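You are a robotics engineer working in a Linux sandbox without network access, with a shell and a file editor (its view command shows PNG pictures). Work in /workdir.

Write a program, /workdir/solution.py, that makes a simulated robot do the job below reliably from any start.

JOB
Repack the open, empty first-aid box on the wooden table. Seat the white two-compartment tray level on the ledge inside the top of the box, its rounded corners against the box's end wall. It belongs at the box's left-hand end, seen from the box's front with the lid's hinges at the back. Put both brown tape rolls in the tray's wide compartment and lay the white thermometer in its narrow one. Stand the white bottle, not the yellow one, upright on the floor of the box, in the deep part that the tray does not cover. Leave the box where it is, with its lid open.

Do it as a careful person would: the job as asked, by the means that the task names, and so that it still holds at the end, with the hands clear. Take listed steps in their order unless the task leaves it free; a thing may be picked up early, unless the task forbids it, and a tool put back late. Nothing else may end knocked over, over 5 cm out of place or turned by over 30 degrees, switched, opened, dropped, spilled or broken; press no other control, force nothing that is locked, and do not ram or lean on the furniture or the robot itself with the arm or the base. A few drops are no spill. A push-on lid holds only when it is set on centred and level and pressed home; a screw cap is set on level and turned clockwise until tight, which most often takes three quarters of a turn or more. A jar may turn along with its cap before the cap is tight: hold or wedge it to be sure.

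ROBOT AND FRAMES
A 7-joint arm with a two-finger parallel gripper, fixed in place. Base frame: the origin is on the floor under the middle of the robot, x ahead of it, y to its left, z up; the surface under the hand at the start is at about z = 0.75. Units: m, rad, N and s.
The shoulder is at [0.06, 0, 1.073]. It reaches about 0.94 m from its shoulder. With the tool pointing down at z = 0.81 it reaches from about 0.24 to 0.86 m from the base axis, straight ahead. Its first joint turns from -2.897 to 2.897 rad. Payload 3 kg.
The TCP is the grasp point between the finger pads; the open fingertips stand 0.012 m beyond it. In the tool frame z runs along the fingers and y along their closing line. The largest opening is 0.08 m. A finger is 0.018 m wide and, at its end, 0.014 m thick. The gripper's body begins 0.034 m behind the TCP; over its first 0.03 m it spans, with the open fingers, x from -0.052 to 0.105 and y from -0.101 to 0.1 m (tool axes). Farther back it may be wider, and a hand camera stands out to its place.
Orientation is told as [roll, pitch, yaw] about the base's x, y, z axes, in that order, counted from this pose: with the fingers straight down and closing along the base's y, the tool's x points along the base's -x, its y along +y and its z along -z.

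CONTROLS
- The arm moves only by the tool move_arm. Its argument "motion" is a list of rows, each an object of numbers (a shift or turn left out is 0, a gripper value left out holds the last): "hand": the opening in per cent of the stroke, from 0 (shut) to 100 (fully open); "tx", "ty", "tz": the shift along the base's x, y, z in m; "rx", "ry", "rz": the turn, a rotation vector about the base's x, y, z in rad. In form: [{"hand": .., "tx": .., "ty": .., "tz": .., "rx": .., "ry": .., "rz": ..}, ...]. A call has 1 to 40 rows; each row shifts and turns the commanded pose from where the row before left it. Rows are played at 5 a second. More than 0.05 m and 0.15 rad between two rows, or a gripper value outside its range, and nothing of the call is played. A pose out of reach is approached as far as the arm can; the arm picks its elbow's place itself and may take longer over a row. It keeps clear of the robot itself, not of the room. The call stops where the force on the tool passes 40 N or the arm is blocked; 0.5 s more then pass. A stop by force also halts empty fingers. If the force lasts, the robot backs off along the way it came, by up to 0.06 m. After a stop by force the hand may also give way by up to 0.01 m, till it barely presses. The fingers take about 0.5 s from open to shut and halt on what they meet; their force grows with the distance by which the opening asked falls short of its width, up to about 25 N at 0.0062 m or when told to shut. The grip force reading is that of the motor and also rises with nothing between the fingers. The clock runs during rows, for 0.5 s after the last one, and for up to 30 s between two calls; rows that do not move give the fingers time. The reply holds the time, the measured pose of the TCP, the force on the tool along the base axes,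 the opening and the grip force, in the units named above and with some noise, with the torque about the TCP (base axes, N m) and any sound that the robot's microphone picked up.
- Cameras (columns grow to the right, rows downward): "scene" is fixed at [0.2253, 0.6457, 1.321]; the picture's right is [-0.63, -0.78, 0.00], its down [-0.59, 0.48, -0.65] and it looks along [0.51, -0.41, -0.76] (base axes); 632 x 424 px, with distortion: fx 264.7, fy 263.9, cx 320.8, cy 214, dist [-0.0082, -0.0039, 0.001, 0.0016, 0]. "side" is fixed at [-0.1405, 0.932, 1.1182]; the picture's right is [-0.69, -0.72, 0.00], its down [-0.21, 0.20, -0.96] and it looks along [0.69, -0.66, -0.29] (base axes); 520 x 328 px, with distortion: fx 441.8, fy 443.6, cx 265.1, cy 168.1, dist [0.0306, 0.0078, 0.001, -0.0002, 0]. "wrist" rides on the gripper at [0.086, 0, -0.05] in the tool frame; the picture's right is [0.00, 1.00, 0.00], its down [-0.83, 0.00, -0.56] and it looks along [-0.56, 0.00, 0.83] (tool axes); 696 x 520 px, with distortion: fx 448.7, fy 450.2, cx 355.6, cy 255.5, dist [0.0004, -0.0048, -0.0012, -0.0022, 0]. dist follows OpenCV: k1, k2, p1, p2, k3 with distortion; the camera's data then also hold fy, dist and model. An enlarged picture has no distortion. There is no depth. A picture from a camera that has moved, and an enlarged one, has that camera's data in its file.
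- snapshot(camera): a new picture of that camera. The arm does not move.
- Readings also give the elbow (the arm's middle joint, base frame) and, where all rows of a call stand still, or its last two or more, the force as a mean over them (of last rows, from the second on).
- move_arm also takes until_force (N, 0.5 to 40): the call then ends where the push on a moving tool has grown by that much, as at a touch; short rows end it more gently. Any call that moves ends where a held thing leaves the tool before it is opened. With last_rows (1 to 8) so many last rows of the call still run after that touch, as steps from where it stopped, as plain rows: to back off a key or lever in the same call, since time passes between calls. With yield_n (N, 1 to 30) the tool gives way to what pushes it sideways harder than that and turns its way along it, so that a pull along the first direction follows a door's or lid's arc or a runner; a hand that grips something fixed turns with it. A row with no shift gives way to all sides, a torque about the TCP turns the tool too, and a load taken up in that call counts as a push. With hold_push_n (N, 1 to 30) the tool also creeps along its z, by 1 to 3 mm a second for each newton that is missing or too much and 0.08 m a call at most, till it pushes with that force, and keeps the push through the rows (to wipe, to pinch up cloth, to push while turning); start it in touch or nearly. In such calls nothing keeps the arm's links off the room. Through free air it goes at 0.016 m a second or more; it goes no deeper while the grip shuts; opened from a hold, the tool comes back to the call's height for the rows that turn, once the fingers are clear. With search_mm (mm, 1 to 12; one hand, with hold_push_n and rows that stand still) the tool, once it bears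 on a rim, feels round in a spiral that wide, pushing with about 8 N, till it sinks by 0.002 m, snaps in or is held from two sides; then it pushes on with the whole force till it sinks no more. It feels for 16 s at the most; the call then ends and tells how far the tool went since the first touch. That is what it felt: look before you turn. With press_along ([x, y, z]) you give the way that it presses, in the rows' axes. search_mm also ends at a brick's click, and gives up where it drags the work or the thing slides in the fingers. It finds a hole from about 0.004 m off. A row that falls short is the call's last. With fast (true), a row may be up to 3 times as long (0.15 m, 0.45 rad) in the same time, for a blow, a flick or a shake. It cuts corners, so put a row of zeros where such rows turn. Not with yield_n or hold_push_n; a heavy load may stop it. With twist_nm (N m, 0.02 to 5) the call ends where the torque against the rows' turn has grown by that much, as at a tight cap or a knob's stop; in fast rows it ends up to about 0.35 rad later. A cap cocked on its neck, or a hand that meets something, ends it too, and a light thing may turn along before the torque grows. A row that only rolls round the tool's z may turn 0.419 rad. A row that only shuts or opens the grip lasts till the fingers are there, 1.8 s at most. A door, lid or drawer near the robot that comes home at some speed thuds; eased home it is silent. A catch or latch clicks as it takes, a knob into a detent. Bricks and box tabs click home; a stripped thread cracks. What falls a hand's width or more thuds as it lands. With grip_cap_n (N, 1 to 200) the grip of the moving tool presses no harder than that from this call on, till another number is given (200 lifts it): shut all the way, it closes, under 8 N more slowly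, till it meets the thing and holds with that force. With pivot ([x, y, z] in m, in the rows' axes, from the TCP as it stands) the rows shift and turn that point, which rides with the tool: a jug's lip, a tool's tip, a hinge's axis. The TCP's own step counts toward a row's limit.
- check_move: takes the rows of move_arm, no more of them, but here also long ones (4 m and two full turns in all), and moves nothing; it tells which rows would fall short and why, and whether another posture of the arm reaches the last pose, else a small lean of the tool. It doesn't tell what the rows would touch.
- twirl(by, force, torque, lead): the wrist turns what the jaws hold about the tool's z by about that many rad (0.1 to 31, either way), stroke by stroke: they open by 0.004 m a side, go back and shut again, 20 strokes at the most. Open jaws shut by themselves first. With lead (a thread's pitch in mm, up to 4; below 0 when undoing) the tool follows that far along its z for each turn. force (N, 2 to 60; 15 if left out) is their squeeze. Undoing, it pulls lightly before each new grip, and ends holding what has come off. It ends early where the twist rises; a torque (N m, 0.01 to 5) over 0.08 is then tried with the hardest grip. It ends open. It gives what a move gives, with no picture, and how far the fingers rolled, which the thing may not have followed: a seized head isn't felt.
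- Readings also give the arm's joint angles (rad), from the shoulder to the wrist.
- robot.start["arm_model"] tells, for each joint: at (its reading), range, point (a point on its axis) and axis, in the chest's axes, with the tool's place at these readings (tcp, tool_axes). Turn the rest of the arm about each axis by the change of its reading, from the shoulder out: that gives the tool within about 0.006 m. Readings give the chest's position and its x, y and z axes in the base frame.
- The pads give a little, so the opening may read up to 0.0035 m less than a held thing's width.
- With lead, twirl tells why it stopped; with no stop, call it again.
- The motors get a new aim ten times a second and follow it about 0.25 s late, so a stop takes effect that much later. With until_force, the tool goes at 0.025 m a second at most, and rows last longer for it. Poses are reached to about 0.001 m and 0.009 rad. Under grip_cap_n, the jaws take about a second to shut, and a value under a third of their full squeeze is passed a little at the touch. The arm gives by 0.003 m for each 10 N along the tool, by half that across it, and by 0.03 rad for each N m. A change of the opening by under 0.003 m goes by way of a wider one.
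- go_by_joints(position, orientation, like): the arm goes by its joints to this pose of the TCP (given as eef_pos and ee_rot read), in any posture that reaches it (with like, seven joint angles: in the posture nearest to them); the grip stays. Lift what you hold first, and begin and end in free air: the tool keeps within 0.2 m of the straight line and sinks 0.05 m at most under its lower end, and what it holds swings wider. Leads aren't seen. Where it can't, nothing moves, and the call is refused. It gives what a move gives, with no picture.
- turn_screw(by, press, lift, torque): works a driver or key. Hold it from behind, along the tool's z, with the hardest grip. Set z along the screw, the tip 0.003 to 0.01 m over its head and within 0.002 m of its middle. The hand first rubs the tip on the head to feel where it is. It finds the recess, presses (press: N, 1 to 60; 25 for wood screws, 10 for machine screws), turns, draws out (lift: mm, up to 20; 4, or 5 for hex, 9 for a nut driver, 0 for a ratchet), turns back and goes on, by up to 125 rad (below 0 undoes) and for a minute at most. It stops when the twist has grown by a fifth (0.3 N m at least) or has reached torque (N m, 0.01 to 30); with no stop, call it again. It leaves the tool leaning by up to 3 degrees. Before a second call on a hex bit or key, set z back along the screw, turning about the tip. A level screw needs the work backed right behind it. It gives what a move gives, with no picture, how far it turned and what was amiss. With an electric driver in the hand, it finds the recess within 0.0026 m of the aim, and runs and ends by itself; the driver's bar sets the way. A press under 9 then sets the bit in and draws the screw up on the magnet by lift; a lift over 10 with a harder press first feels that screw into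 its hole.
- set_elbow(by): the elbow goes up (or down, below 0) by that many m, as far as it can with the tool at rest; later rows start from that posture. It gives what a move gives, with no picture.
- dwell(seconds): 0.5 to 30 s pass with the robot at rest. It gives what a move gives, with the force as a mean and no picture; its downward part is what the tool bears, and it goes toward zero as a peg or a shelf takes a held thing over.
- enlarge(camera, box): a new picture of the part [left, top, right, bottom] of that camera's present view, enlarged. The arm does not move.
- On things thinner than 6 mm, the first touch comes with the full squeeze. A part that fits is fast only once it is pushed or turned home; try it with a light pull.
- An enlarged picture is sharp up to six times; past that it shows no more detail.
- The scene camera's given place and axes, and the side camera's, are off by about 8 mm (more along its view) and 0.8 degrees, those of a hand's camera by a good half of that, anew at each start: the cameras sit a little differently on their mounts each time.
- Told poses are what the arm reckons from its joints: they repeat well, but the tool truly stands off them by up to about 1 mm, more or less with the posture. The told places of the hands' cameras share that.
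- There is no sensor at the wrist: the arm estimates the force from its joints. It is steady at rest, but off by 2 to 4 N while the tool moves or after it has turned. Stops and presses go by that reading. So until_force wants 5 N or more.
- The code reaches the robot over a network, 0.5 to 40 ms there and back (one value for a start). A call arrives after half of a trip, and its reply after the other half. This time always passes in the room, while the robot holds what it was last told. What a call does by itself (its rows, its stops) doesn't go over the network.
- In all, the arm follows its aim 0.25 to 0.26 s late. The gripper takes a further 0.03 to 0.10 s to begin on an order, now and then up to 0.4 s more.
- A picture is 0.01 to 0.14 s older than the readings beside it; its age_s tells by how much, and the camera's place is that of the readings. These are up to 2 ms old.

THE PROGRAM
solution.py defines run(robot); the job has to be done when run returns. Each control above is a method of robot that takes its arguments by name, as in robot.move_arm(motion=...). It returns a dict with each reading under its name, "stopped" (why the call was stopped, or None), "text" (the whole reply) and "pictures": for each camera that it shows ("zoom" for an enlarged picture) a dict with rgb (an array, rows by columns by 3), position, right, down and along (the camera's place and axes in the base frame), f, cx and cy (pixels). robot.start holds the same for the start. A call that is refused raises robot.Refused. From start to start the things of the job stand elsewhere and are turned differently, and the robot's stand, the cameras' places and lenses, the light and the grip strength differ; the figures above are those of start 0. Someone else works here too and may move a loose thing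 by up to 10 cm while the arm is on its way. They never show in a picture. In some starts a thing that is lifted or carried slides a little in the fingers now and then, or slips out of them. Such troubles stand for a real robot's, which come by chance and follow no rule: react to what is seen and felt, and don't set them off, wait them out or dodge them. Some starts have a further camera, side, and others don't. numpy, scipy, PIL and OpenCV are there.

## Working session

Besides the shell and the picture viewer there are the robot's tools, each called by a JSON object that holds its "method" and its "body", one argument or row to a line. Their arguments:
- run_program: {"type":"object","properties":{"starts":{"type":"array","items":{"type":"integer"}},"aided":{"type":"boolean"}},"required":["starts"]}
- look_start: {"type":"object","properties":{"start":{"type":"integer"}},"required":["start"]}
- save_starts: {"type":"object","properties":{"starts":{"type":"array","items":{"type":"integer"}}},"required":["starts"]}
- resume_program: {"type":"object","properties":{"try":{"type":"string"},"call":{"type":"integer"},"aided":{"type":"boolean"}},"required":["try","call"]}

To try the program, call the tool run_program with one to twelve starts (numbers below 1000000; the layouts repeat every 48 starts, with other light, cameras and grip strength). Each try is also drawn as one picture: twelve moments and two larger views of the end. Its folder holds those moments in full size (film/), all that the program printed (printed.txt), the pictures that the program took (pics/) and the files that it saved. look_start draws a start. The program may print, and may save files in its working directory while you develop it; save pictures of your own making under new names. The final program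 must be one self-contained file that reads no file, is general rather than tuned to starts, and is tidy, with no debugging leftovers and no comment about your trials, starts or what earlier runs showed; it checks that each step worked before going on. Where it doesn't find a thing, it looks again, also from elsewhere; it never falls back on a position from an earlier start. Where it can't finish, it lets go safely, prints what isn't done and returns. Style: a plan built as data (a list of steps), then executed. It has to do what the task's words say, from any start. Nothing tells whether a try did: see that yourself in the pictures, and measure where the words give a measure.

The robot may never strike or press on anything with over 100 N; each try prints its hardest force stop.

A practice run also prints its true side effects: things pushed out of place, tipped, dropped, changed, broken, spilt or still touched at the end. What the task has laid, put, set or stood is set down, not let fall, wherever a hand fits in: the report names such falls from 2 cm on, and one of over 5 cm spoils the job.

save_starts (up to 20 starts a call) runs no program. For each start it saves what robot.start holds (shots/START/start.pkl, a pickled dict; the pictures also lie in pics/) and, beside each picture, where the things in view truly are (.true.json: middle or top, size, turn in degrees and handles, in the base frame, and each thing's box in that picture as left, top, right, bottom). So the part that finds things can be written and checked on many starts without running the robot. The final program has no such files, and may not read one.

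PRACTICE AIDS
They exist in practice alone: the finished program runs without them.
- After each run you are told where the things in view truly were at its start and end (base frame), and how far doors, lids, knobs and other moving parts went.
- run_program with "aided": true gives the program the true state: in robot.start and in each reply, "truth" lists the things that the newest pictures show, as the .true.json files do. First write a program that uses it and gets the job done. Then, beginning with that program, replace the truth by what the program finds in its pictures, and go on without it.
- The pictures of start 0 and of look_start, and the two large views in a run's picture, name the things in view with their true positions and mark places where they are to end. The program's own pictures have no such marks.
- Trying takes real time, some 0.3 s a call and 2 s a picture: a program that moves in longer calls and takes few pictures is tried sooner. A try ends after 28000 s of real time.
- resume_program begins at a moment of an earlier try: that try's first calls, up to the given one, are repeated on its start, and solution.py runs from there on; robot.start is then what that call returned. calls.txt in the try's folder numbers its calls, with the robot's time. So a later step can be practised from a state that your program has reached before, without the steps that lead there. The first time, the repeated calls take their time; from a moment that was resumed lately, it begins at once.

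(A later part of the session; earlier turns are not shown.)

```bash
cd /workdir && cat src/10_shapes.py src/30_arm.py
```

```text
"""Repack the first-aid box: seat the tray, fill it, and stand the white bottle beside it.

Things are found with the wrist camera by their colours and outlines, and the camera's seat on
the hand is calibrated on the way. Grips, goals and paths are chosen from candidates by reach and
clearance. Poses are 4 x 4 matrices in the base frame; a thing's frame lies in the middle of its foot.
"""
from dataclasses import dataclass, field, replace
from functools import lru_cache, partial
from itertools import product
from typing import Callable

import cv2
import numpy as np
from scipy.ndimage import map_coordinates
from scipy.spatial.transform import Rotation

rad = np.radians
TABLE_Z = 0.75
TOOL_DOWN = np.diag([-1.0, 1.0, -1.0])


class Setback(Exception):
    """An attempt did not work out; the step may look again and start over."""


# ---------------------------------------------------------------------------------------------
# Poses
# ---------------------------------------------------------------------------------------------

def pose(x=0.0, y=0.0, z=0.0, yaw=0.0, pitch=0.0, roll=0.0):
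    result = np.eye(4)
    result[:3, :3] = Rotation.from_euler("xyz", [roll, pitch, yaw]).as_matrix()
    result[:3, 3] = x, y, z
    return result


def hand_pose(point, yaw, lean=0.0):
    """The tool at a point, facing along yaw, its fingertips leaning that way by lean."""
    result = pose(*point, yaw, -lean)
    result[:3, :3] = result[:3, :3] @ TOOL_DOWN
    return result


def twist(vector):
    """A shift and a rotation vector as a pose."""
    result = np.eye(4)
    result[:3, :3] = Rotation.from_rotvec(vector[3:]).as_matrix()
    result[:3, 3] = vector[:3]
    return result


def inverse(poses):
    return np.linalg.inv(poses)


def carry(poses, points):
    """Points, given in the frame of one pose or of many, in the outer frame."""
    return points @ np.swapaxes(poses[..., :3, :3], -1, -2) + poses[..., None, :3, 3]


def shifted(poses, x=0.0, y=0.0, z=0.0):
    result = poses.copy()
    result[..., :3, 3] += np.stack(np.broadcast_arrays(x, y, z), -1)
    return result


def backed(tools, distance):
    """Poses of the tool drawn back upward, as steeply as it goes without a shift along the closing line."""
    closing = tools[..., :3, 1]
    return shifted(tools, *(distance * unit([0, 0, 1] - closing * closing[..., 2:])).T)


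def heading(frame):
    return np.arctan2(frame[1, 0], frame[0, 0])


def tilt(frame):
    return np.arccos(np.clip(frame[2, 2], -1, 1))


def apart(first, second):
    return np.linalg.norm(first[:3, 3] - second[:3, 3])


def turn_between(first, second):
    return Rotation.from_matrix(second[:3, :3] @ first[:3, :3].T).as_rotvec()


def wrapped(angle, middle=0.0):
    return (angle - middle + np.pi) % (2 * np.pi) - np.pi + middle


def ramp(values, low, high):
    return np.clip((values - low) / (high - low), 0, 1)


def unit(vectors):
    return vectors / np.maximum(np.linalg.norm(vectors, axis=-1, keepdims=True), 1e-12)


# ---------------------------------------------------------------------------------------------
# Shapes, each a list of convex point sets
# ---------------------------------------------------------------------------------------------

def rounded(half_x, half_y, z, radius, right_radius=None):
    """A level rectangle with rounded corners; those at +x may have a radius of their own."""
    right = radius if right_radius is None else right_radius
    corners = []
    for k, (sx, sy, r) in enumerate([(1, 1, right), (-1, 1, radius), (-1, -1, radius), (1, -1, right)]):
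        angle = rad(90 * k + np.linspace(0, 90, 7))
        corners.append(np.c_[sx * (half_x - r) + r * np.cos(angle),
                             sy * (half_y - r) + r * np.sin(angle), np.full(7, z)])
    return np.vstack(corners)


def lathe(*profile):
    """Circles about z, from pairs of radius and height."""
    angle = np.linspace(0, 2 * np.pi, 24, endpoint=False)
    return np.vstack([np.c_[r * np.cos(angle), r * np.sin(angle), np.full(24, z)] for r, z in profile])


def evenly(corners, count):
    """So many points at even distances on a closed line."""
    corners = np.vstack([corners, corners[:1]])
    run = np.r_[0, np.cumsum(np.linalg.norm(np.diff(corners, axis=0), axis=1))]
    return np.stack([np.interp(np.linspace(0, run[-1], count, endpoint=False), run, axis) for axis in corners.T], 1)


def block(xs, ys, zs):
    return np.array(list(product(xs, ys, zs)), float)


# The box's x runs to its right and its y to its hinges. The tray's x runs from its rounded end to
# its straight one, so a seated tray has the box's axes. The thermometer's x runs to its tip.
BOX_RIM, BOX_LEDGE, BOX_FLOOR = 0.0985, 0.064, 0.003
BOX_OUTER, BOX_OPENING, BOX_WELL = (0.128, 0.088, 0.042), (0.121, 0.0805, 0.034), (0.109, 0.067, 0.025)
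HINGE_Y, LID_SLOPE = 0.094, rad(17.0)
TRAY_HALF, TRAY_RIM, TRAY_FLOOR, TRAY_WALL = (0.063, 0.078), 0.033, 0.003, 0.002
TRAY_CORNERS, DIVIDER_X, SEAT_X = (0.032, 0.004), 0.019, -0.0535
WIDE_X, NARROW_X = -0.0215, 0.0405
ROLL_RADIUS, CORE_RADIUS, ROLL_HEIGHT = 0.0175, 0.0127, 0.025
THERMOMETER_HALF, THERMOMETER_HEIGHT = 0.0098, 0.011
BOTTLE_RADIUS, BOTTLE_HEIGHT, CAP_RADIUS = 0.021, 0.116, 0.013

SHAPES = {
    "box": [np.vstack([rounded(*BOX_OUTER[:2], z, BOX_OUTER[2]) for z in (0.0905, BOX_RIM)]),
            np.vstack([rounded(0.1223, 0.0815, 0.062, 0.0365), rounded(0.1238, 0.083, 0.092, 0.038)]),
            np.vstack([rounded(0.1112, 0.0703, 0.0015, 0.025), rounded(0.1168, 0.0785, BOX_LEDGE, 0.034)]),
            block((-0.030, 0.030), (-0.093, -0.086), (0.0895, 0.097))],
    "tray": [np.vstack([rounded(0.0622, 0.0772, 0.0, 0.0312, 0.003),
                        rounded(*TRAY_HALF, TRAY_RIM, *TRAY_CORNERS)])],
    "roll": [lathe((ROLL_RADIUS, 0.0), (ROLL_RADIUS, ROLL_HEIGHT - 0.001), (0.016, ROLL_HEIGHT))],
    "thermometer": [np.vstack([block((-0.062, 0.002), (-0.0098, 0.0098), (0.0015, 0.0095)),
                               block((-0.064, 0.002), (-0.008, 0.008), (0.0, THERMOMETER_HEIGHT)),
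                               block((0.026,), (-0.0042, 0.0042), (0.002, 0.009))]),
                    np.vstack([block((0.026,), (-0.003, 0.003), (0.0025, 0.0085)),
                               block((0.052,), (-0.002, 0.002), (0.0035, 0.0075)),
                               block((0.064,), (-0.0014, 0.0014), (0.004, 0.007))])],
    "bottle": [lathe((0.019, 0.0), (BOTTLE_RADIUS, 0.003), (BOTTLE_RADIUS, 0.068), (0.019, 0.079),
                     (0.0155, 0.088), (0.011, 0.097)),
               lathe((CAP_RADIUS, 0.098), (CAP_RADIUS, BOTTLE_HEIGHT))],
    "yellow bottle": [lathe((0.021, 0.0), (0.021, 0.075), (0.015, 0.1))],
}


# The ways in which a thing can come to rest on a level surface.
RESTS = {
    "box": [pose()], "tray": [pose()],
    "thermometer": [pose(), pose(0, THERMOMETER_HEIGHT / 2, THERMOMETER_HALF, roll=rad(90))],
    "roll": [pose(), pose(-ROLL_HEIGHT / 2, 0, ROLL_RADIUS, pitch=rad(90))],
    "bottle": [pose(), pose(-BOTTLE_HEIGHT / 2, 0, BOTTLE_RADIUS, pitch=rad(90))],
}
ROUND = ("roll", "bottle")


@dataclass(eq=False)
class Thing:
    """A thing, with the views that have shown it in its pose; without any, the pose is only a guess.

    It is askew where it rests on something uneven, fallen from a slip till it is set down again,
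    and parked once it has been set aside."""
    kind: str
    pose: np.ndarray
    views: list = field(default_factory=list)
    askew: bool = False
    fallen: bool = False
    parked: bool = False

    @property
    def upright(self):
        return tilt(self.pose) < rad(50)

    @property
    def parts(self):
        return [carry(self.pose, part) for part in SHAPES[self.kind]]

    @property
    def points(self):
        return np.vstack(self.parts)

    @property
    def middle(self):
        local = np.vstack(SHAPES[self.kind])
        return carry(self.pose, (local.min(0) + local.max(0))[None] / 2)[0]


def hand_points(opening):
    """Points on the hand's lower side in the tool frame, and the room that each of them needs."""
    across = np.linspace(-0.009, 0.009, 5)
    outer = [(0.0, 0.012), (0.0035, 0.012), (0.007, 0.012), (0.0105, 0.012), (0.014, 0.012), (0.0, 0.002),
             (0.014, 0.002), (0.0, -0.008), (0.0145, -0.008), (0.018, -0.012), (0.0215, -0.016),
             (0.026, -0.022), (0.026, -0.030)]
    fingers = [(x, side * (opening / 2 + y), z) for x in across for side in (-1, 1) for y, z in outer]
    wings = np.linspace(-0.101, 0.101, 21)
    body = np.vstack([
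        block((-0.019, 0.0, 0.019), wings, (-0.034,)),
        block((-0.024, 0.024), wings[::2], (-0.07, -0.11)),
        block((-0.052, -0.04), (-0.016, 0.0, 0.016), (-0.040, -0.075)),
        [(x, y, z) for x, z in ((0.075, -0.064), (0.086, -0.054), (0.097, -0.046), (0.111, -0.066))
         for y in (-0.015, 0.0, 0.015)],
        [(0.04, 0.0, -0.084), (0.06, 0.0, -0.075)],
        lathe((0.046, -0.105), (0.055, -0.17), (0.06, -0.24))[::2]])
    return np.vstack([fingers, body]), np.r_[np.full(len(fingers), 0.002), np.full(len(body), 0.006)]


def finger_parts(opening):
    """Both fingers in the tool frame."""
    pieces = (((0.0, 0.014), (-0.008, 0.012)), ((0.002, 0.026), (-0.034, -0.022)))
    tip, root = (block((-0.0095, 0.0095), opening / 2 + np.array(ys), zs) for ys, zs in pieces)
    return [part * [1, side, 1] for part in (tip, np.vstack([tip[tip[:, 2] < 0], root])) for side in (-1, 1)]


# ---------------------------------------------------------------------------------------------
# The arm
# ---------------------------------------------------------------------------------------------

STROKE = 0.08
ROW_SHIFT, ROW_TURN, ROWS_PER_CALL = 0.04, 0.13, 40
STRAIGHT_ELBOW, FOREARM_KINK = 0.467, 0.212
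TOUCH_N = 7.0


class Arm:
    """Moves the tool by poses, and knows which poses are in easy reach with the elbow up."""

    def __init__(self, robot):
        self.robot = robot
        self.reading = robot.start
        model = robot.start["arm_model"]
        joints = np.array(model["point"])
        tool_z = np.array(model["tool_axes"])[2]
        self.shoulder = joints[1] + robot.start["chest position"]
        self.upper = np.linalg.norm(joints[3] - joints[1])
        self.fore = np.linalg.norm(joints[4] - joints[3])
        self.tool_length = (model["tcp"] - joints[4]) @ tool_z
        self.tool_offset = np.linalg.norm(np.cross(model["tcp"] - joints[4], tool_z))
        self.roll_range = model["range"][6]
        self.aim = self.pose
        self.opening = STROKE

    @property
    def pose(self):
        result = pose(*self.reading["eef_pos"], *self.reading["ee_rot"][::-1])
        result[:3, :3] = result[:3, :3] @ TOOL_DOWN
        return result

    @property
    def width(self):
        return self.reading["grip_width"]

    def bearing(self, point):
        return np.arctan2(point[..., 1] - self.shoulder[1], point[..., 0] - self.shoulder[0])

    def radius(self, point):
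        return np.linalg.norm(point[..., :2] - self.shoulder[:2], axis=-1)

    def point_at(self, bearing, radius, z):
        return np.r_[self.shoulder[:2] + radius * np.array([np.cos(bearing), np.sin(bearing)]), z]

    def slack(self, poses):
        """How far, in rad, the joints stay from an awkward posture; negative is out of reach."""
        along = poses[..., :3, 2]
        flange = poses[..., :3, 3] - self.tool_length * along - self.shoulder
        forearm = unit(flange * [1, 1, 0])
        for _ in range(8):
            offset = unit(forearm - along * np.sum(forearm * along, -1, keepdims=True))
            wrist = flange - self.tool_offset * offset
            span, out = np.linalg.norm(wrist, axis=-1), np.linalg.norm(wrist[..., :2], axis=-1)
            cosine = (span ** 2 - self.upper ** 2 - self.fore ** 2) / (2 * self.upper * self.fore)
            bend = np.arccos(np.clip(cosine, -1, 1))
            pitch = (np.arctan2(wrist[..., 2], out) - FOREARM_KINK
                     - np.arctan2(self.upper * np.sin(bend), self.fore + self.upper * np.cos(bend)))
            forearm = unit(wrist * [1, 1, 0]) * np.cos(pitch)[..., None] + np.sin(pitch)[..., None] * [0, 0, 1]
        elbow = STRAIGHT_ELBOW + bend - 10 * np.maximum(cosine - 1, 0)
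        wrist_bend = np.arccos(np.clip(np.sum(forearm * along, -1), -1, 1))
        outward = np.sum(unit(np.cross(offset, along)) * unit(np.cross([0, 0, 1], wrist)), -1)
        roll = wrapped(np.arctan2(np.sum(offset * poses[..., :3, 1], -1), -np.sum(offset * poses[..., :3, 0], -1)),
                       np.mean(self.roll_range))
        return np.min([elbow - 0.72, 2.97 - elbow, wrist_bend - 0.25, outward - 0.2, 5 * (out - 0.14),
                       roll - self.roll_range[0] - 0.15, self.roll_range[1] - 0.15 - roll], axis=0)

    def play(self, rows, **options):
        """Play rows; True if all of them were played in full."""
        for first in range(0, len(rows), ROWS_PER_CALL):
            self.reading = self.robot.move_arm(motion=rows[first:first + ROWS_PER_CALL], **options)
            if self.reading["stopped"] or "out of reach" in self.reading["text"]:
                self.aim = self.pose
                return False
        return True

    def follow(self, path, row_shift=ROW_SHIFT, opening=None, **options):
        """Go through the poses of a path; True if the tool got to its end."""
        rows = []
        for target in path:
            step = np.r_[target[:3, 3] - self.aim[:3, 3], turn_between(self.aim, target)]
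            count = int(np.ceil(max(np.linalg.norm(step[:3]) / row_shift, np.linalg.norm(step[3:]) / ROW_TURN, 1e-6)))
            rows += [dict(zip(("tx", "ty", "tz", "rx", "ry", "rz"), (step / count).tolist())) for _ in range(count)]
            self.aim = target
        if opening is not None:
            self.opening = opening
            rows[0]["hand"] = 100 * opening / STROKE
        return self.play(rows, **options) and apart(self.pose, path[-1]) < 0.008

    def go(self, *path, **options):
        if not self.follow(path, **options):
            raise Setback(f"the arm was held up ({self.reading['stopped'] or 'out of reach'})")

    def settle(self, target, tolerance=0.0007):
        """Go to a pose, and take out what the arm falls short by."""
        self.go(target, row_shift=0.02)
        for _ in range(3):
            if apart(self.pose, target) < tolerance and np.linalg.norm(turn_between(self.pose, target)) < 0.005:
                break
            self.aim = self.pose
            self.go(target)

    def feel_down(self, target, force=TOUCH_N):
        """Go gently down to a pose; returns how far above it the tool met something, twice if early."""
        left = np.inf
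        for _ in range(3):
            self.follow([target], row_shift=0.005, until_force=force)
            before, left = left, self.pose[2, 3] - target[2, 3]
            if left < 0.005 or before - left < 0.0015:
                break
            self.follow([shifted(self.pose, z=0.003)])
        return left

    def grip(self, opening, rows=1):
        self.opening = opening
        self.play([{"hand": 100 * opening / STROKE}] * rows)

    def rest(self, seconds=0.5):
        self.reading = self.robot.dwell(seconds=seconds)

    def raise_elbow(self):
        """Bring the elbow back over the line from shoulder to wrist where it has drifted aside."""
        elbow = np.array(self.reading["elbow"]) - self.shoulder
        wrist = self.pose[:3, 3] - self.tool_length * self.pose[:3, 2] - self.shoulder
        if abs(elbow @ unit(np.cross([0, 0, 1], wrist))) > 0.07:
            self.reading = self.robot.set_elbow(by=0.3)
            self.aim = self.pose
```

```bash
cd /workdir && cat src/40_planner.py
```

```text
# ---------------------------------------------------------------------------------------------
# Room: what is in the hand's way, as distances to things that reach down to the table
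# ---------------------------------------------------------------------------------------------

CLUTTER_HEIGHT, MAP_HALF, MAP_CELL = 0.03, 1.1, 0.004
NORMALS = np.array([(np.cos(a) * np.cos(e), np.sin(a) * np.cos(e), np.sin(e))
                    for e, count in ((0, 24), (rad(25), 12), (rad(90), 1))
                    for a in np.linspace(0, 2 * np.pi, count, endpoint=False)], np.float32)


def outside_rounded(points, half_x, half_y, radius):
    """Signed level distance to a rounded rectangle."""
    dx, dy = abs(points[:, 0]) - half_x + radius, abs(points[:, 1]) - half_y + radius
    return np.hypot(np.maximum(dx, 0), np.maximum(dy, 0)) + np.minimum(np.maximum(dx, dy), 0) - radius


def box_distance(points):
    z = points[:, 2]
    lug = outside_rounded(points - [0, -0.088, 0], 0.031, 0.006, 0.001)
    outer = np.minimum(outside_rounded(points, *BOX_OUTER), lug)
    wall = np.max([outer, -outside_rounded(points, *BOX_OPENING), z - BOX_RIM], 0)
    ledge = np.max([outer, -outside_rounded(points, *BOX_WELL), z - BOX_LEDGE], 0)
    lid = (HINGE_Y - points[:, 1]) * np.cos(LID_SLOPE) + np.clip(z - BOX_RIM, 0, 0.17) * np.sin(LID_SLOPE)
    return np.min([wall, ledge, np.maximum(outer, z - BOX_FLOOR), lid], 0)


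def tray_distance(points):
    outer = outside_rounded(points, *TRAY_HALF, np.where(points[:, 0] < 0, *TRAY_CORNERS))
    wall = np.minimum(-outer - TRAY_WALL, abs(points[:, 0] - DIVIDER_X) - TRAY_WALL / 2)
    return np.maximum(outer, np.minimum(np.maximum(wall, points[:, 2] - TRAY_RIM), points[:, 2] - TRAY_FLOOR))


def thing_distance(thing, points):
    if thing.kind == "box":
        return box_distance(carry(inverse(thing.pose), points))
    if thing.kind == "tray" and tilt(thing.pose) < rad(30):
        return tray_distance(carry(inverse(thing.pose), points))
    result = np.full(len(points), 0.1)
    near = np.linalg.norm(points[:, :2] - thing.middle[:2], axis=1) < 0.17
    heights = points[near].astype(np.float32) @ NORMALS.T
    for part in thing.parts:
        result[near] = np.minimum(result[near], (heights - (part @ NORMALS.T).max(0)).max(1))
    return result


class Room:
    def __init__(self, things, table=None):
        self.things, self.table = things, table

    def distance(self, points):
        result = np.full(len(points), 0.1)
        for thing in self.things:
            result = np.minimum(result, thing_distance(thing, points))
        return result

    def spare(self, poses, points, needs=0.0):
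        """The least room to spare of the points, in each of the poses."""
        result = [(self.distance(carry(chunk, points).reshape(-1, 3)).reshape(len(chunk), -1) - needs).min(1)
                  for chunk in np.array_split(poses, len(poses) // 100 + 1) if len(chunk)]
        return np.concatenate(result) if result else np.zeros(0)

    def crowding(self, poses, points):
        """How near, from 0 to 1, the points come to the clutter on the table, in each of the poses."""
        points = carry(poses, points)
        spare = np.maximum(self.table.to_clutter(points), points[..., 2] - TABLE_Z - CLUTTER_HEIGHT)
        return ramp(spare.min(1), 0.012, 0.0)


class Table:
    """A map of where the table top has shown bare, and where only something unknown has shown."""

    def __init__(self):
        ticks = np.arange(-MAP_HALF, MAP_HALF, MAP_CELL)
        self.cells = block(ticks, ticks, (TABLE_Z,)).reshape(len(ticks), len(ticks), 3)
        self.seen, self.bare = (np.zeros(self.cells.shape[:2], bool) for _ in range(2))

    def add(self, view, things):
        pixels = np.array([view.project(row) for row in self.cells])
        hidden = view.covered([part for thing in things for part in thing.parts], 5)
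        self.seen |= view.at(view.free & ~hidden, pixels)
        self.bare |= view.at(view.free & (view.shows("wood") > 0.5), pixels)

    def _distance(self, clear, points):
        cells = np.clip((points[..., :2] + MAP_HALF) / MAP_CELL + 0.5, 0, len(clear) - 1).astype(int)
        return MAP_CELL * cv2.distanceTransform(clear.astype(np.uint8), cv2.DIST_L2, 5)[cells[..., 0], cells[..., 1]]

    def to_clutter(self, points):
        return self._distance(self.bare | ~self.seen, points)

    def bare_round(self, points):
        return self._distance(self.bare, points)


# ---------------------------------------------------------------------------------------------
# Paths
# ---------------------------------------------------------------------------------------------

TURNING_RADIUS = 0.6


def swing(arm, start, end):
    """Poses from start to end that go round the shoulder and roll the wrist the way it can go."""
    def polar(frame):
        point = frame[:3, 3]
        lean = Rotation.align_vectors([frame[:3, 2]], [[0, 0, -1]])[0]
        yaw = heading(lean.inv().as_matrix() @ frame[:3, :3] @ TOOL_DOWN)
        own_lean = Rotation.from_euler("z", -yaw).apply(lean.as_rotvec())
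        return np.r_[arm.bearing(point), arm.radius(point), point[2],
                     wrapped(yaw - arm.bearing(point), -np.mean(arm.roll_range)), own_lean]

    def framed(state):
        result = pose(*arm.point_at(*state[:3]), state[0] + state[3]) @ twist(np.r_[0, 0, 0, state[4:]])
        result[:3, :3] = result[:3, :3] @ TOOL_DOWN
        return result

    first, last = polar(start), polar(end)
    last[0] = wrapped(last[0], first[0])
    states = [first, last]
    if abs(last[0] - first[0]) > 0.2 or abs(last[3] - first[3]) > 0.5:
        states[1:1] = [np.r_[s[0], min(s[1], TURNING_RADIUS), s[2:]] for s in (first, last)]
    path = []
    for a, b in zip(states, states[1:]):
        d = b - a
        length = np.linalg.norm([d[0] * max(a[1], b[1]), d[1], d[2]])
        count = int(np.ceil(max(length / 0.035, np.hypot(d[0] + d[3], np.linalg.norm(d[4:])) / 0.12)))
        path += [a + d * k / count for k in range(count)]
    return np.array([start] + [framed(state) for state in path[1:]] + [end])


def lifted(room, path, body, margin):
    """The path, raised where the points of body would not pass over everything."""
    lift = np.zeros(len(path))
    tight = np.ones(len(path), bool)
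    while tight.any():
        tight[tight] = room.spare(shifted(path[tight], z=lift[tight]), body) < margin
        tight &= path[:, 2, 3] + lift < TABLE_Z + 0.3
        lift[tight] += 0.01
    along = np.r_[0, np.cumsum(np.linalg.norm(np.diff(path[:, :2, 3], axis=0), axis=1))]
    needed = np.where(lift > 0, path[:, 2, 3] + lift, 0)
    ramps = np.max(needed - 0.7 * np.maximum(abs(along - along[:, None]) - 0.04, 0), 1)
    return shifted(path, z=np.maximum(ramps - path[:, 2, 3], 0))


def eased(arm, path):
    """The path, with the poses that are awkward to reach moved toward the shoulder or away from it."""
    offsets = np.array(sorted(np.arange(-0.25, 0.2501, 0.01), key=abs))
    path = path.copy()
    for k in range(1, len(path) - 1):
        bearing, radius = arm.bearing(path[k, :3, 3]), arm.radius(path[k, :3, 3])
        usable = offsets[radius + offsets <= max(radius, TURNING_RADIUS + 0.05) + 1e-6]
        options = shifted(np.repeat(path[k:k + 1], len(usable), 0), usable * np.cos(bearing), usable * np.sin(bearing))
        path[k] = options[np.argmax(np.minimum(arm.slack(options), -0.03))]
    return path


def route(arm, room, end, body, margin=0.02):
    """A path to a pose that is in reach all the way and keeps the points of body clear."""
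    path = lifted(room, swing(arm, arm.aim, end), body, margin)
    path = lifted(room, eased(arm, path), body, margin)
    if room.spare(path[1:-1], body).min(initial=1) < 0:
        raise Setback("no clear way")
    rises, sinks = apart(path[0], arm.aim) > 0.001, apart(path[-1], end) > 0.001
    return [path[0]] * 2 * int(rises) + list(path[1:]) + [path[-1], end] * int(sinks)


def way_out(room, tool, body):
    """The least level shift that takes the points of body out from under the box's rim."""
    shifts = lathe(*[(radius, 0.0) for radius in np.arange(0, 0.041, 0.005)])[::2]
    spare = room.spare(shifted(np.repeat(tool[None], len(shifts), 0), *shifts.T), body)
    return shifts[np.argmax(np.minimum(spare, 0.008) - 0.3 * np.linalg.norm(shifts, axis=1))]


# ---------------------------------------------------------------------------------------------
# Grips
# ---------------------------------------------------------------------------------------------

@dataclass
class Choices:
    poses: np.ndarray
    costs: np.ndarray


@dataclass
class Grips(Choices):
    """Poses of the tool in a thing's frame, with the thing's width there and the openings to use."""
    width: float
    opening: float
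    release: float


def unzipped(options):
    return np.array([o[0] for o in options]).reshape(-1, 4, 4), np.array([o[1] for o in options], float)


def spins(frame, cost=0.0):
    """The poses of a round thing that look the same."""
    return [(frame @ pose(yaw=rad(yaw)), cost) for yaw in range(0, 360, 15)]


def tip_depth(lean):
    """How far below the TCP the fingertips reach when they lean by so many degrees."""
    return 0.012 * np.cos(rad(lean)) + 0.009 * np.sin(rad(abs(lean)))


def tray_grips(any_wall, off_centre):
    """In line with its middle, so that it hangs level; only two walls will do inside the box."""
    walls = [(DIVIDER_X, 0.0, 90, 0.0), (TRAY_HALF[0] - 0.001, 0.0, 90, 1.0)]
    if off_centre:
        walls += [(x, side * y, yaw, cost + 200 * y) for x, _, yaw, cost in walls
                  for y in (0.015, 0.03, 0.045, 0.06) for side in (-1, 1)]
    if any_wall:
        walls += [(0.001 - TRAY_HALF[0], 0.0, 90, 1.0)] + [(0.003, s * (TRAY_HALF[1] - 0.001), 0, 1.5) for s in (-1, 1)]
    options = [(hand_pose((x, y, 0.024), rad(yaw + flip), rad(lean)), cost + abs(lean) / 16)
               for (x, y, yaw, cost), flip, lean in product(walls, (0, 180), range(-32, 33, 4))]
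    return Grips(*unzipped(options), TRAY_WALL, 0.022, 0.010)


def roll_grips(upright):
    """Across the roll, whether it stands or lies on its side."""
    height, level = (0.023, 0) if upright else (ROLL_HEIGHT / 2, 90)
    options = [(hand_pose((0, 0, height), 0, rad(side * level + lean)), abs(lean) / 16)
               for side, lean in product((1,) if upright else (1, -1), range(-40, 41, 8))]
    return Grips(*unzipped(options), 2 * ROLL_RADIUS, 0.054, 0.040)


def bottle_grips(upright):
    """On the cap, with the fingertips just clear of the shoulder; a fallen bottle takes a slanting grip."""
    leans = range(-30, 31, 6) if upright else [side * lean for side in (-1, 1) for lean in range(36, 91, 6)]
    options = [(hand_pose((0, 0, 0.093 + tip_depth(lean)), 0, rad(lean)), abs(lean) / 16) for lean in leans]
    return Grips(*unzipped(options), 2 * CAP_RADIUS, 0.05, 0.046)


def thermometer_grips(upright, anywhere):
    """At its back end, so that its tip can be put down in the tray; the middle does only for parking it.

    Where it lies on its edge, the pads keep off its button."""
    places = ((-0.052, -0.04) if upright else (-0.036,)) + (-0.025, -0.01) * anywhere
    options = []
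    for x, flip, lean in product(places, (0, 180), (-24, -15, -8, 0, 8, 15, 24)):
        grip = hand_pose((x, 0, (0.0012 if upright else 0.005) + tip_depth(lean)), rad(flip), rad(lean))
        cost = 60 * abs(x + (0.025 if anywhere else 0.052)) + abs(lean) / 10
        options.append((inverse(RESTS["thermometer"][not upright]) @ grip, cost))
    width = 2 * THERMOMETER_HALF if upright else THERMOMETER_HEIGHT
    return Grips(*unzipped(options), width, 0.036, width + 0.0074)


def grips_on(thing, parking=False):
    if thing.kind == "tray":
        return tray_grips(any_wall=parking, off_centre=thing.parked or thing.askew)
    if thing.kind == "thermometer":
        return thermometer_grips(thing.upright, anywhere=parking)
    return {"roll": roll_grips, "bottle": bottle_grips}[thing.kind](thing.upright)


# ---------------------------------------------------------------------------------------------
# Goals
# ---------------------------------------------------------------------------------------------

def resting(thing):
    """How a thing is set down: the tray and the bottle upright, the others as they lie now."""
    return RESTS[thing.kind][thing.kind in ("roll", "thermometer") and not thing.upright]


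def seat_goals(things, _):
    return Choices(*unzipped([(things["box"].pose @ pose(SEAT_X, 0, BOX_LEDGE), 0.0)]))


def roll_goals(things, roll):
    """Places along the middle of the wide compartment; the first roll leaves room in front for the second."""
    tray = things["tray"]
    others = [thing for thing in things.values() if thing.kind == "roll" and thing is not roll and thing.views
              and np.linalg.norm(thing.middle[:2] - tray.middle[:2]) < 0.09]
    options = []
    for y in np.arange(-0.048, 0.0481, 0.006):
        goal = tray.pose @ pose(WIDE_X, y, TRAY_FLOOR)
        gap = min((np.linalg.norm(goal[:2, 3] - other.middle[:2]) for other in others), default=1) - 2 * ROLL_RADIUS
        if gap > 0.002 + 0.004 * sum(not thing.upright for thing in others + [roll]):
            options += spins(goal, 2 * np.exp(-gap / 0.005) + 10 * abs(y) if others else 120 * abs(y - 0.018))
    poses, costs = unzipped(options)
    return Choices(poses @ resting(roll), costs)


def thermometer_goals(things, thermometer):
    """The fingers do not fit into the narrow compartment, so the tip is put down and the held end stays above."""
    options = []
    for yaw, slope, gap in product((-90, 90), (12, 15, 18, 21), (0.0, 0.003, 0.007)):
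        goal = pose(NARROW_X, 0, 0, rad(yaw), rad(slope)) @ resting(thermometer)
        rise = TRAY_FLOOR + gap - carry(goal, np.vstack(SHAPES["thermometer"]))[:, 2].min()
        options.append((things["tray"].pose @ shifted(goal, z=rise), 200 * rise + 100 * gap))
    return Choices(*unzipped(options))


def bottle_goals(things, _):
    options = []
    for x, y in product((0.046, 0.058, 0.068), (-0.028, -0.014, 0.0)):
        options += spins(things["box"].pose @ pose(x, y, BOX_FLOOR), 30 * np.hypot(x - 0.058, y))
    return Choices(*unzipped(options))


def parking_goals(arm, room, thing, wanted_gap):
    """Bare places on the table, near the thing and away from all others."""
    radius = np.linalg.norm(np.vstack(SHAPES[thing.kind])[:, :2], axis=1).max()
    spots = room.table.cells[::4, ::4].reshape(-1, 3)
    spots = spots[(abs(arm.radius(spots) - 0.54) < 0.2) & (room.table.bare_round(spots) > radius + 0.01)]
    others = np.vstack([other.points[::3, :2] for other in room.things])
    gaps = np.linalg.norm(spots[:, None, :2] - others, axis=2).min(1) - radius
    costs = 8 * np.linalg.norm(spots[:, :2] - thing.middle[:2], axis=1) + 60 * np.maximum(wanted_gap - gaps, 0)
    chosen = []
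    for k in np.argsort(costs):
        if len(chosen) < 8 and gaps[k] > 0.02 and all(np.linalg.norm(spots[k] - spots[j]) > 0.04 for j in chosen):
            chosen.append(k)
    poses, costs = unzipped([option for k in chosen for option in spins(pose(*spots[k]), costs[k])[::2]])
    return Choices(poses @ resting(thing), costs)


# ---------------------------------------------------------------------------------------------
# Choosing
# ---------------------------------------------------------------------------------------------

# How high above the grip the hand comes in at a thing's start, and at its goal.
RISES = {"tray": (0.13, 0.07), "roll": (0.1, 0.07), "thermometer": (0.1, 0.07), "bottle": (0.08, 0.125)}


@dataclass
class Move:
    """A thing's poses before and after, and the grip that takes it from one to the other."""
    start: np.ndarray
    goal: np.ndarray
    grip: np.ndarray
    grips: Grips


def pose_costs(arm, room, poses, opening, rise):
    """What speaks against coming down to each pose of the tool; infinite without reach or room."""
    points, needs = hand_points(opening)
    slack = np.minimum(arm.slack(poses), arm.slack(backed(poses, rise)))
    lowest = (poses[:, 2, :3] @ points.T + poses[:, 2, 3:] - needs).min(1) + 0.001
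    spare = np.where((slack > 0) & (lowest > TABLE_Z), 0.1, -1.0)
    for height in np.linspace(0, rise, 4):
        usable = spare > 0
        spare[usable] = np.minimum(spare[usable], room.spare(backed(poses[usable], height), points, needs))
    costs = np.where(spare > 0, 2 * np.exp(-abs(slack) / 0.15) + 3 * np.exp(-abs(spare) / 0.004), np.inf)
    costs[spare > 0] += 6 * room.crowding(poses[spare > 0], points)
    return costs


def best_ends(arm, room, ends, grips, opening, rise, turn_cost=0.0):
    """For each grip, the best of a thing's poses at one end of its way, and what that costs."""
    poses = (ends.poses[None] @ grips[:, None]).reshape(-1, 4, 4)
    turns = np.linalg.norm(poses[:, :3, :3] - arm.aim[:3, :3], axis=(1, 2))
    costs = (pose_costs(arm, room, poses, opening, rise) + turn_cost * turns).reshape(len(grips), -1) + ends.costs
    return ends.poses[costs.argmin(1)], costs.min(1)


def leading_on(arm, room, thing, stops, goals):
    """Those stops from which a thing can be taken on to a goal, with the cost of that added."""
    (rise, rise_at_goal), grips = RISES[thing.kind], grips_on(Thing(thing.kind, resting(thing)))
    if not len(stops.poses) or not len(goals.poses):
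        return stops
    onward = grips.costs + best_ends(arm, room, goals, grips.poses, grips.release, rise_at_goal)[1]
    usable = np.isfinite(onward)
    if not usable.any():
        return stops
    poses = (stops.poses[:, None] @ grips.poses[usable]).reshape(-1, 4, 4)
    costs = (pose_costs(arm, room, poses, grips.opening, rise).reshape(len(stops.poses), -1) + onward[usable]).min(1)
    return Choices(stops.poses[np.isfinite(costs)], (stops.costs + costs)[np.isfinite(costs)])


def best_move(arm, room, thing, grips, goals, turn_cost=0.2):
    """The easiest way to take a thing to one of its goals with one grip, or None."""
    rise, rise_at_goal = RISES[thing.kind]
    same = spins(thing.pose)[::1 if thing.upright else 12] if thing.kind in ROUND else [(thing.pose, 0.0)]
    starts, costs = best_ends(arm, room, Choices(*unzipped(same)), grips.poses, grips.opening, rise, turn_cost)
    usable = np.flatnonzero(np.isfinite(costs))
    if not len(usable) or not len(goals.poses):
        return None
    ends, more = best_ends(arm, room, goals, grips.poses[usable], grips.release, rise_at_goal)
    costs = (costs + grips.costs)[usable] + more
    best = costs.argmin()
    return Move(starts[usable[best]], ends[best], grips.poses[usable[best]], grips) if np.isfinite(costs[best]) else None
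```

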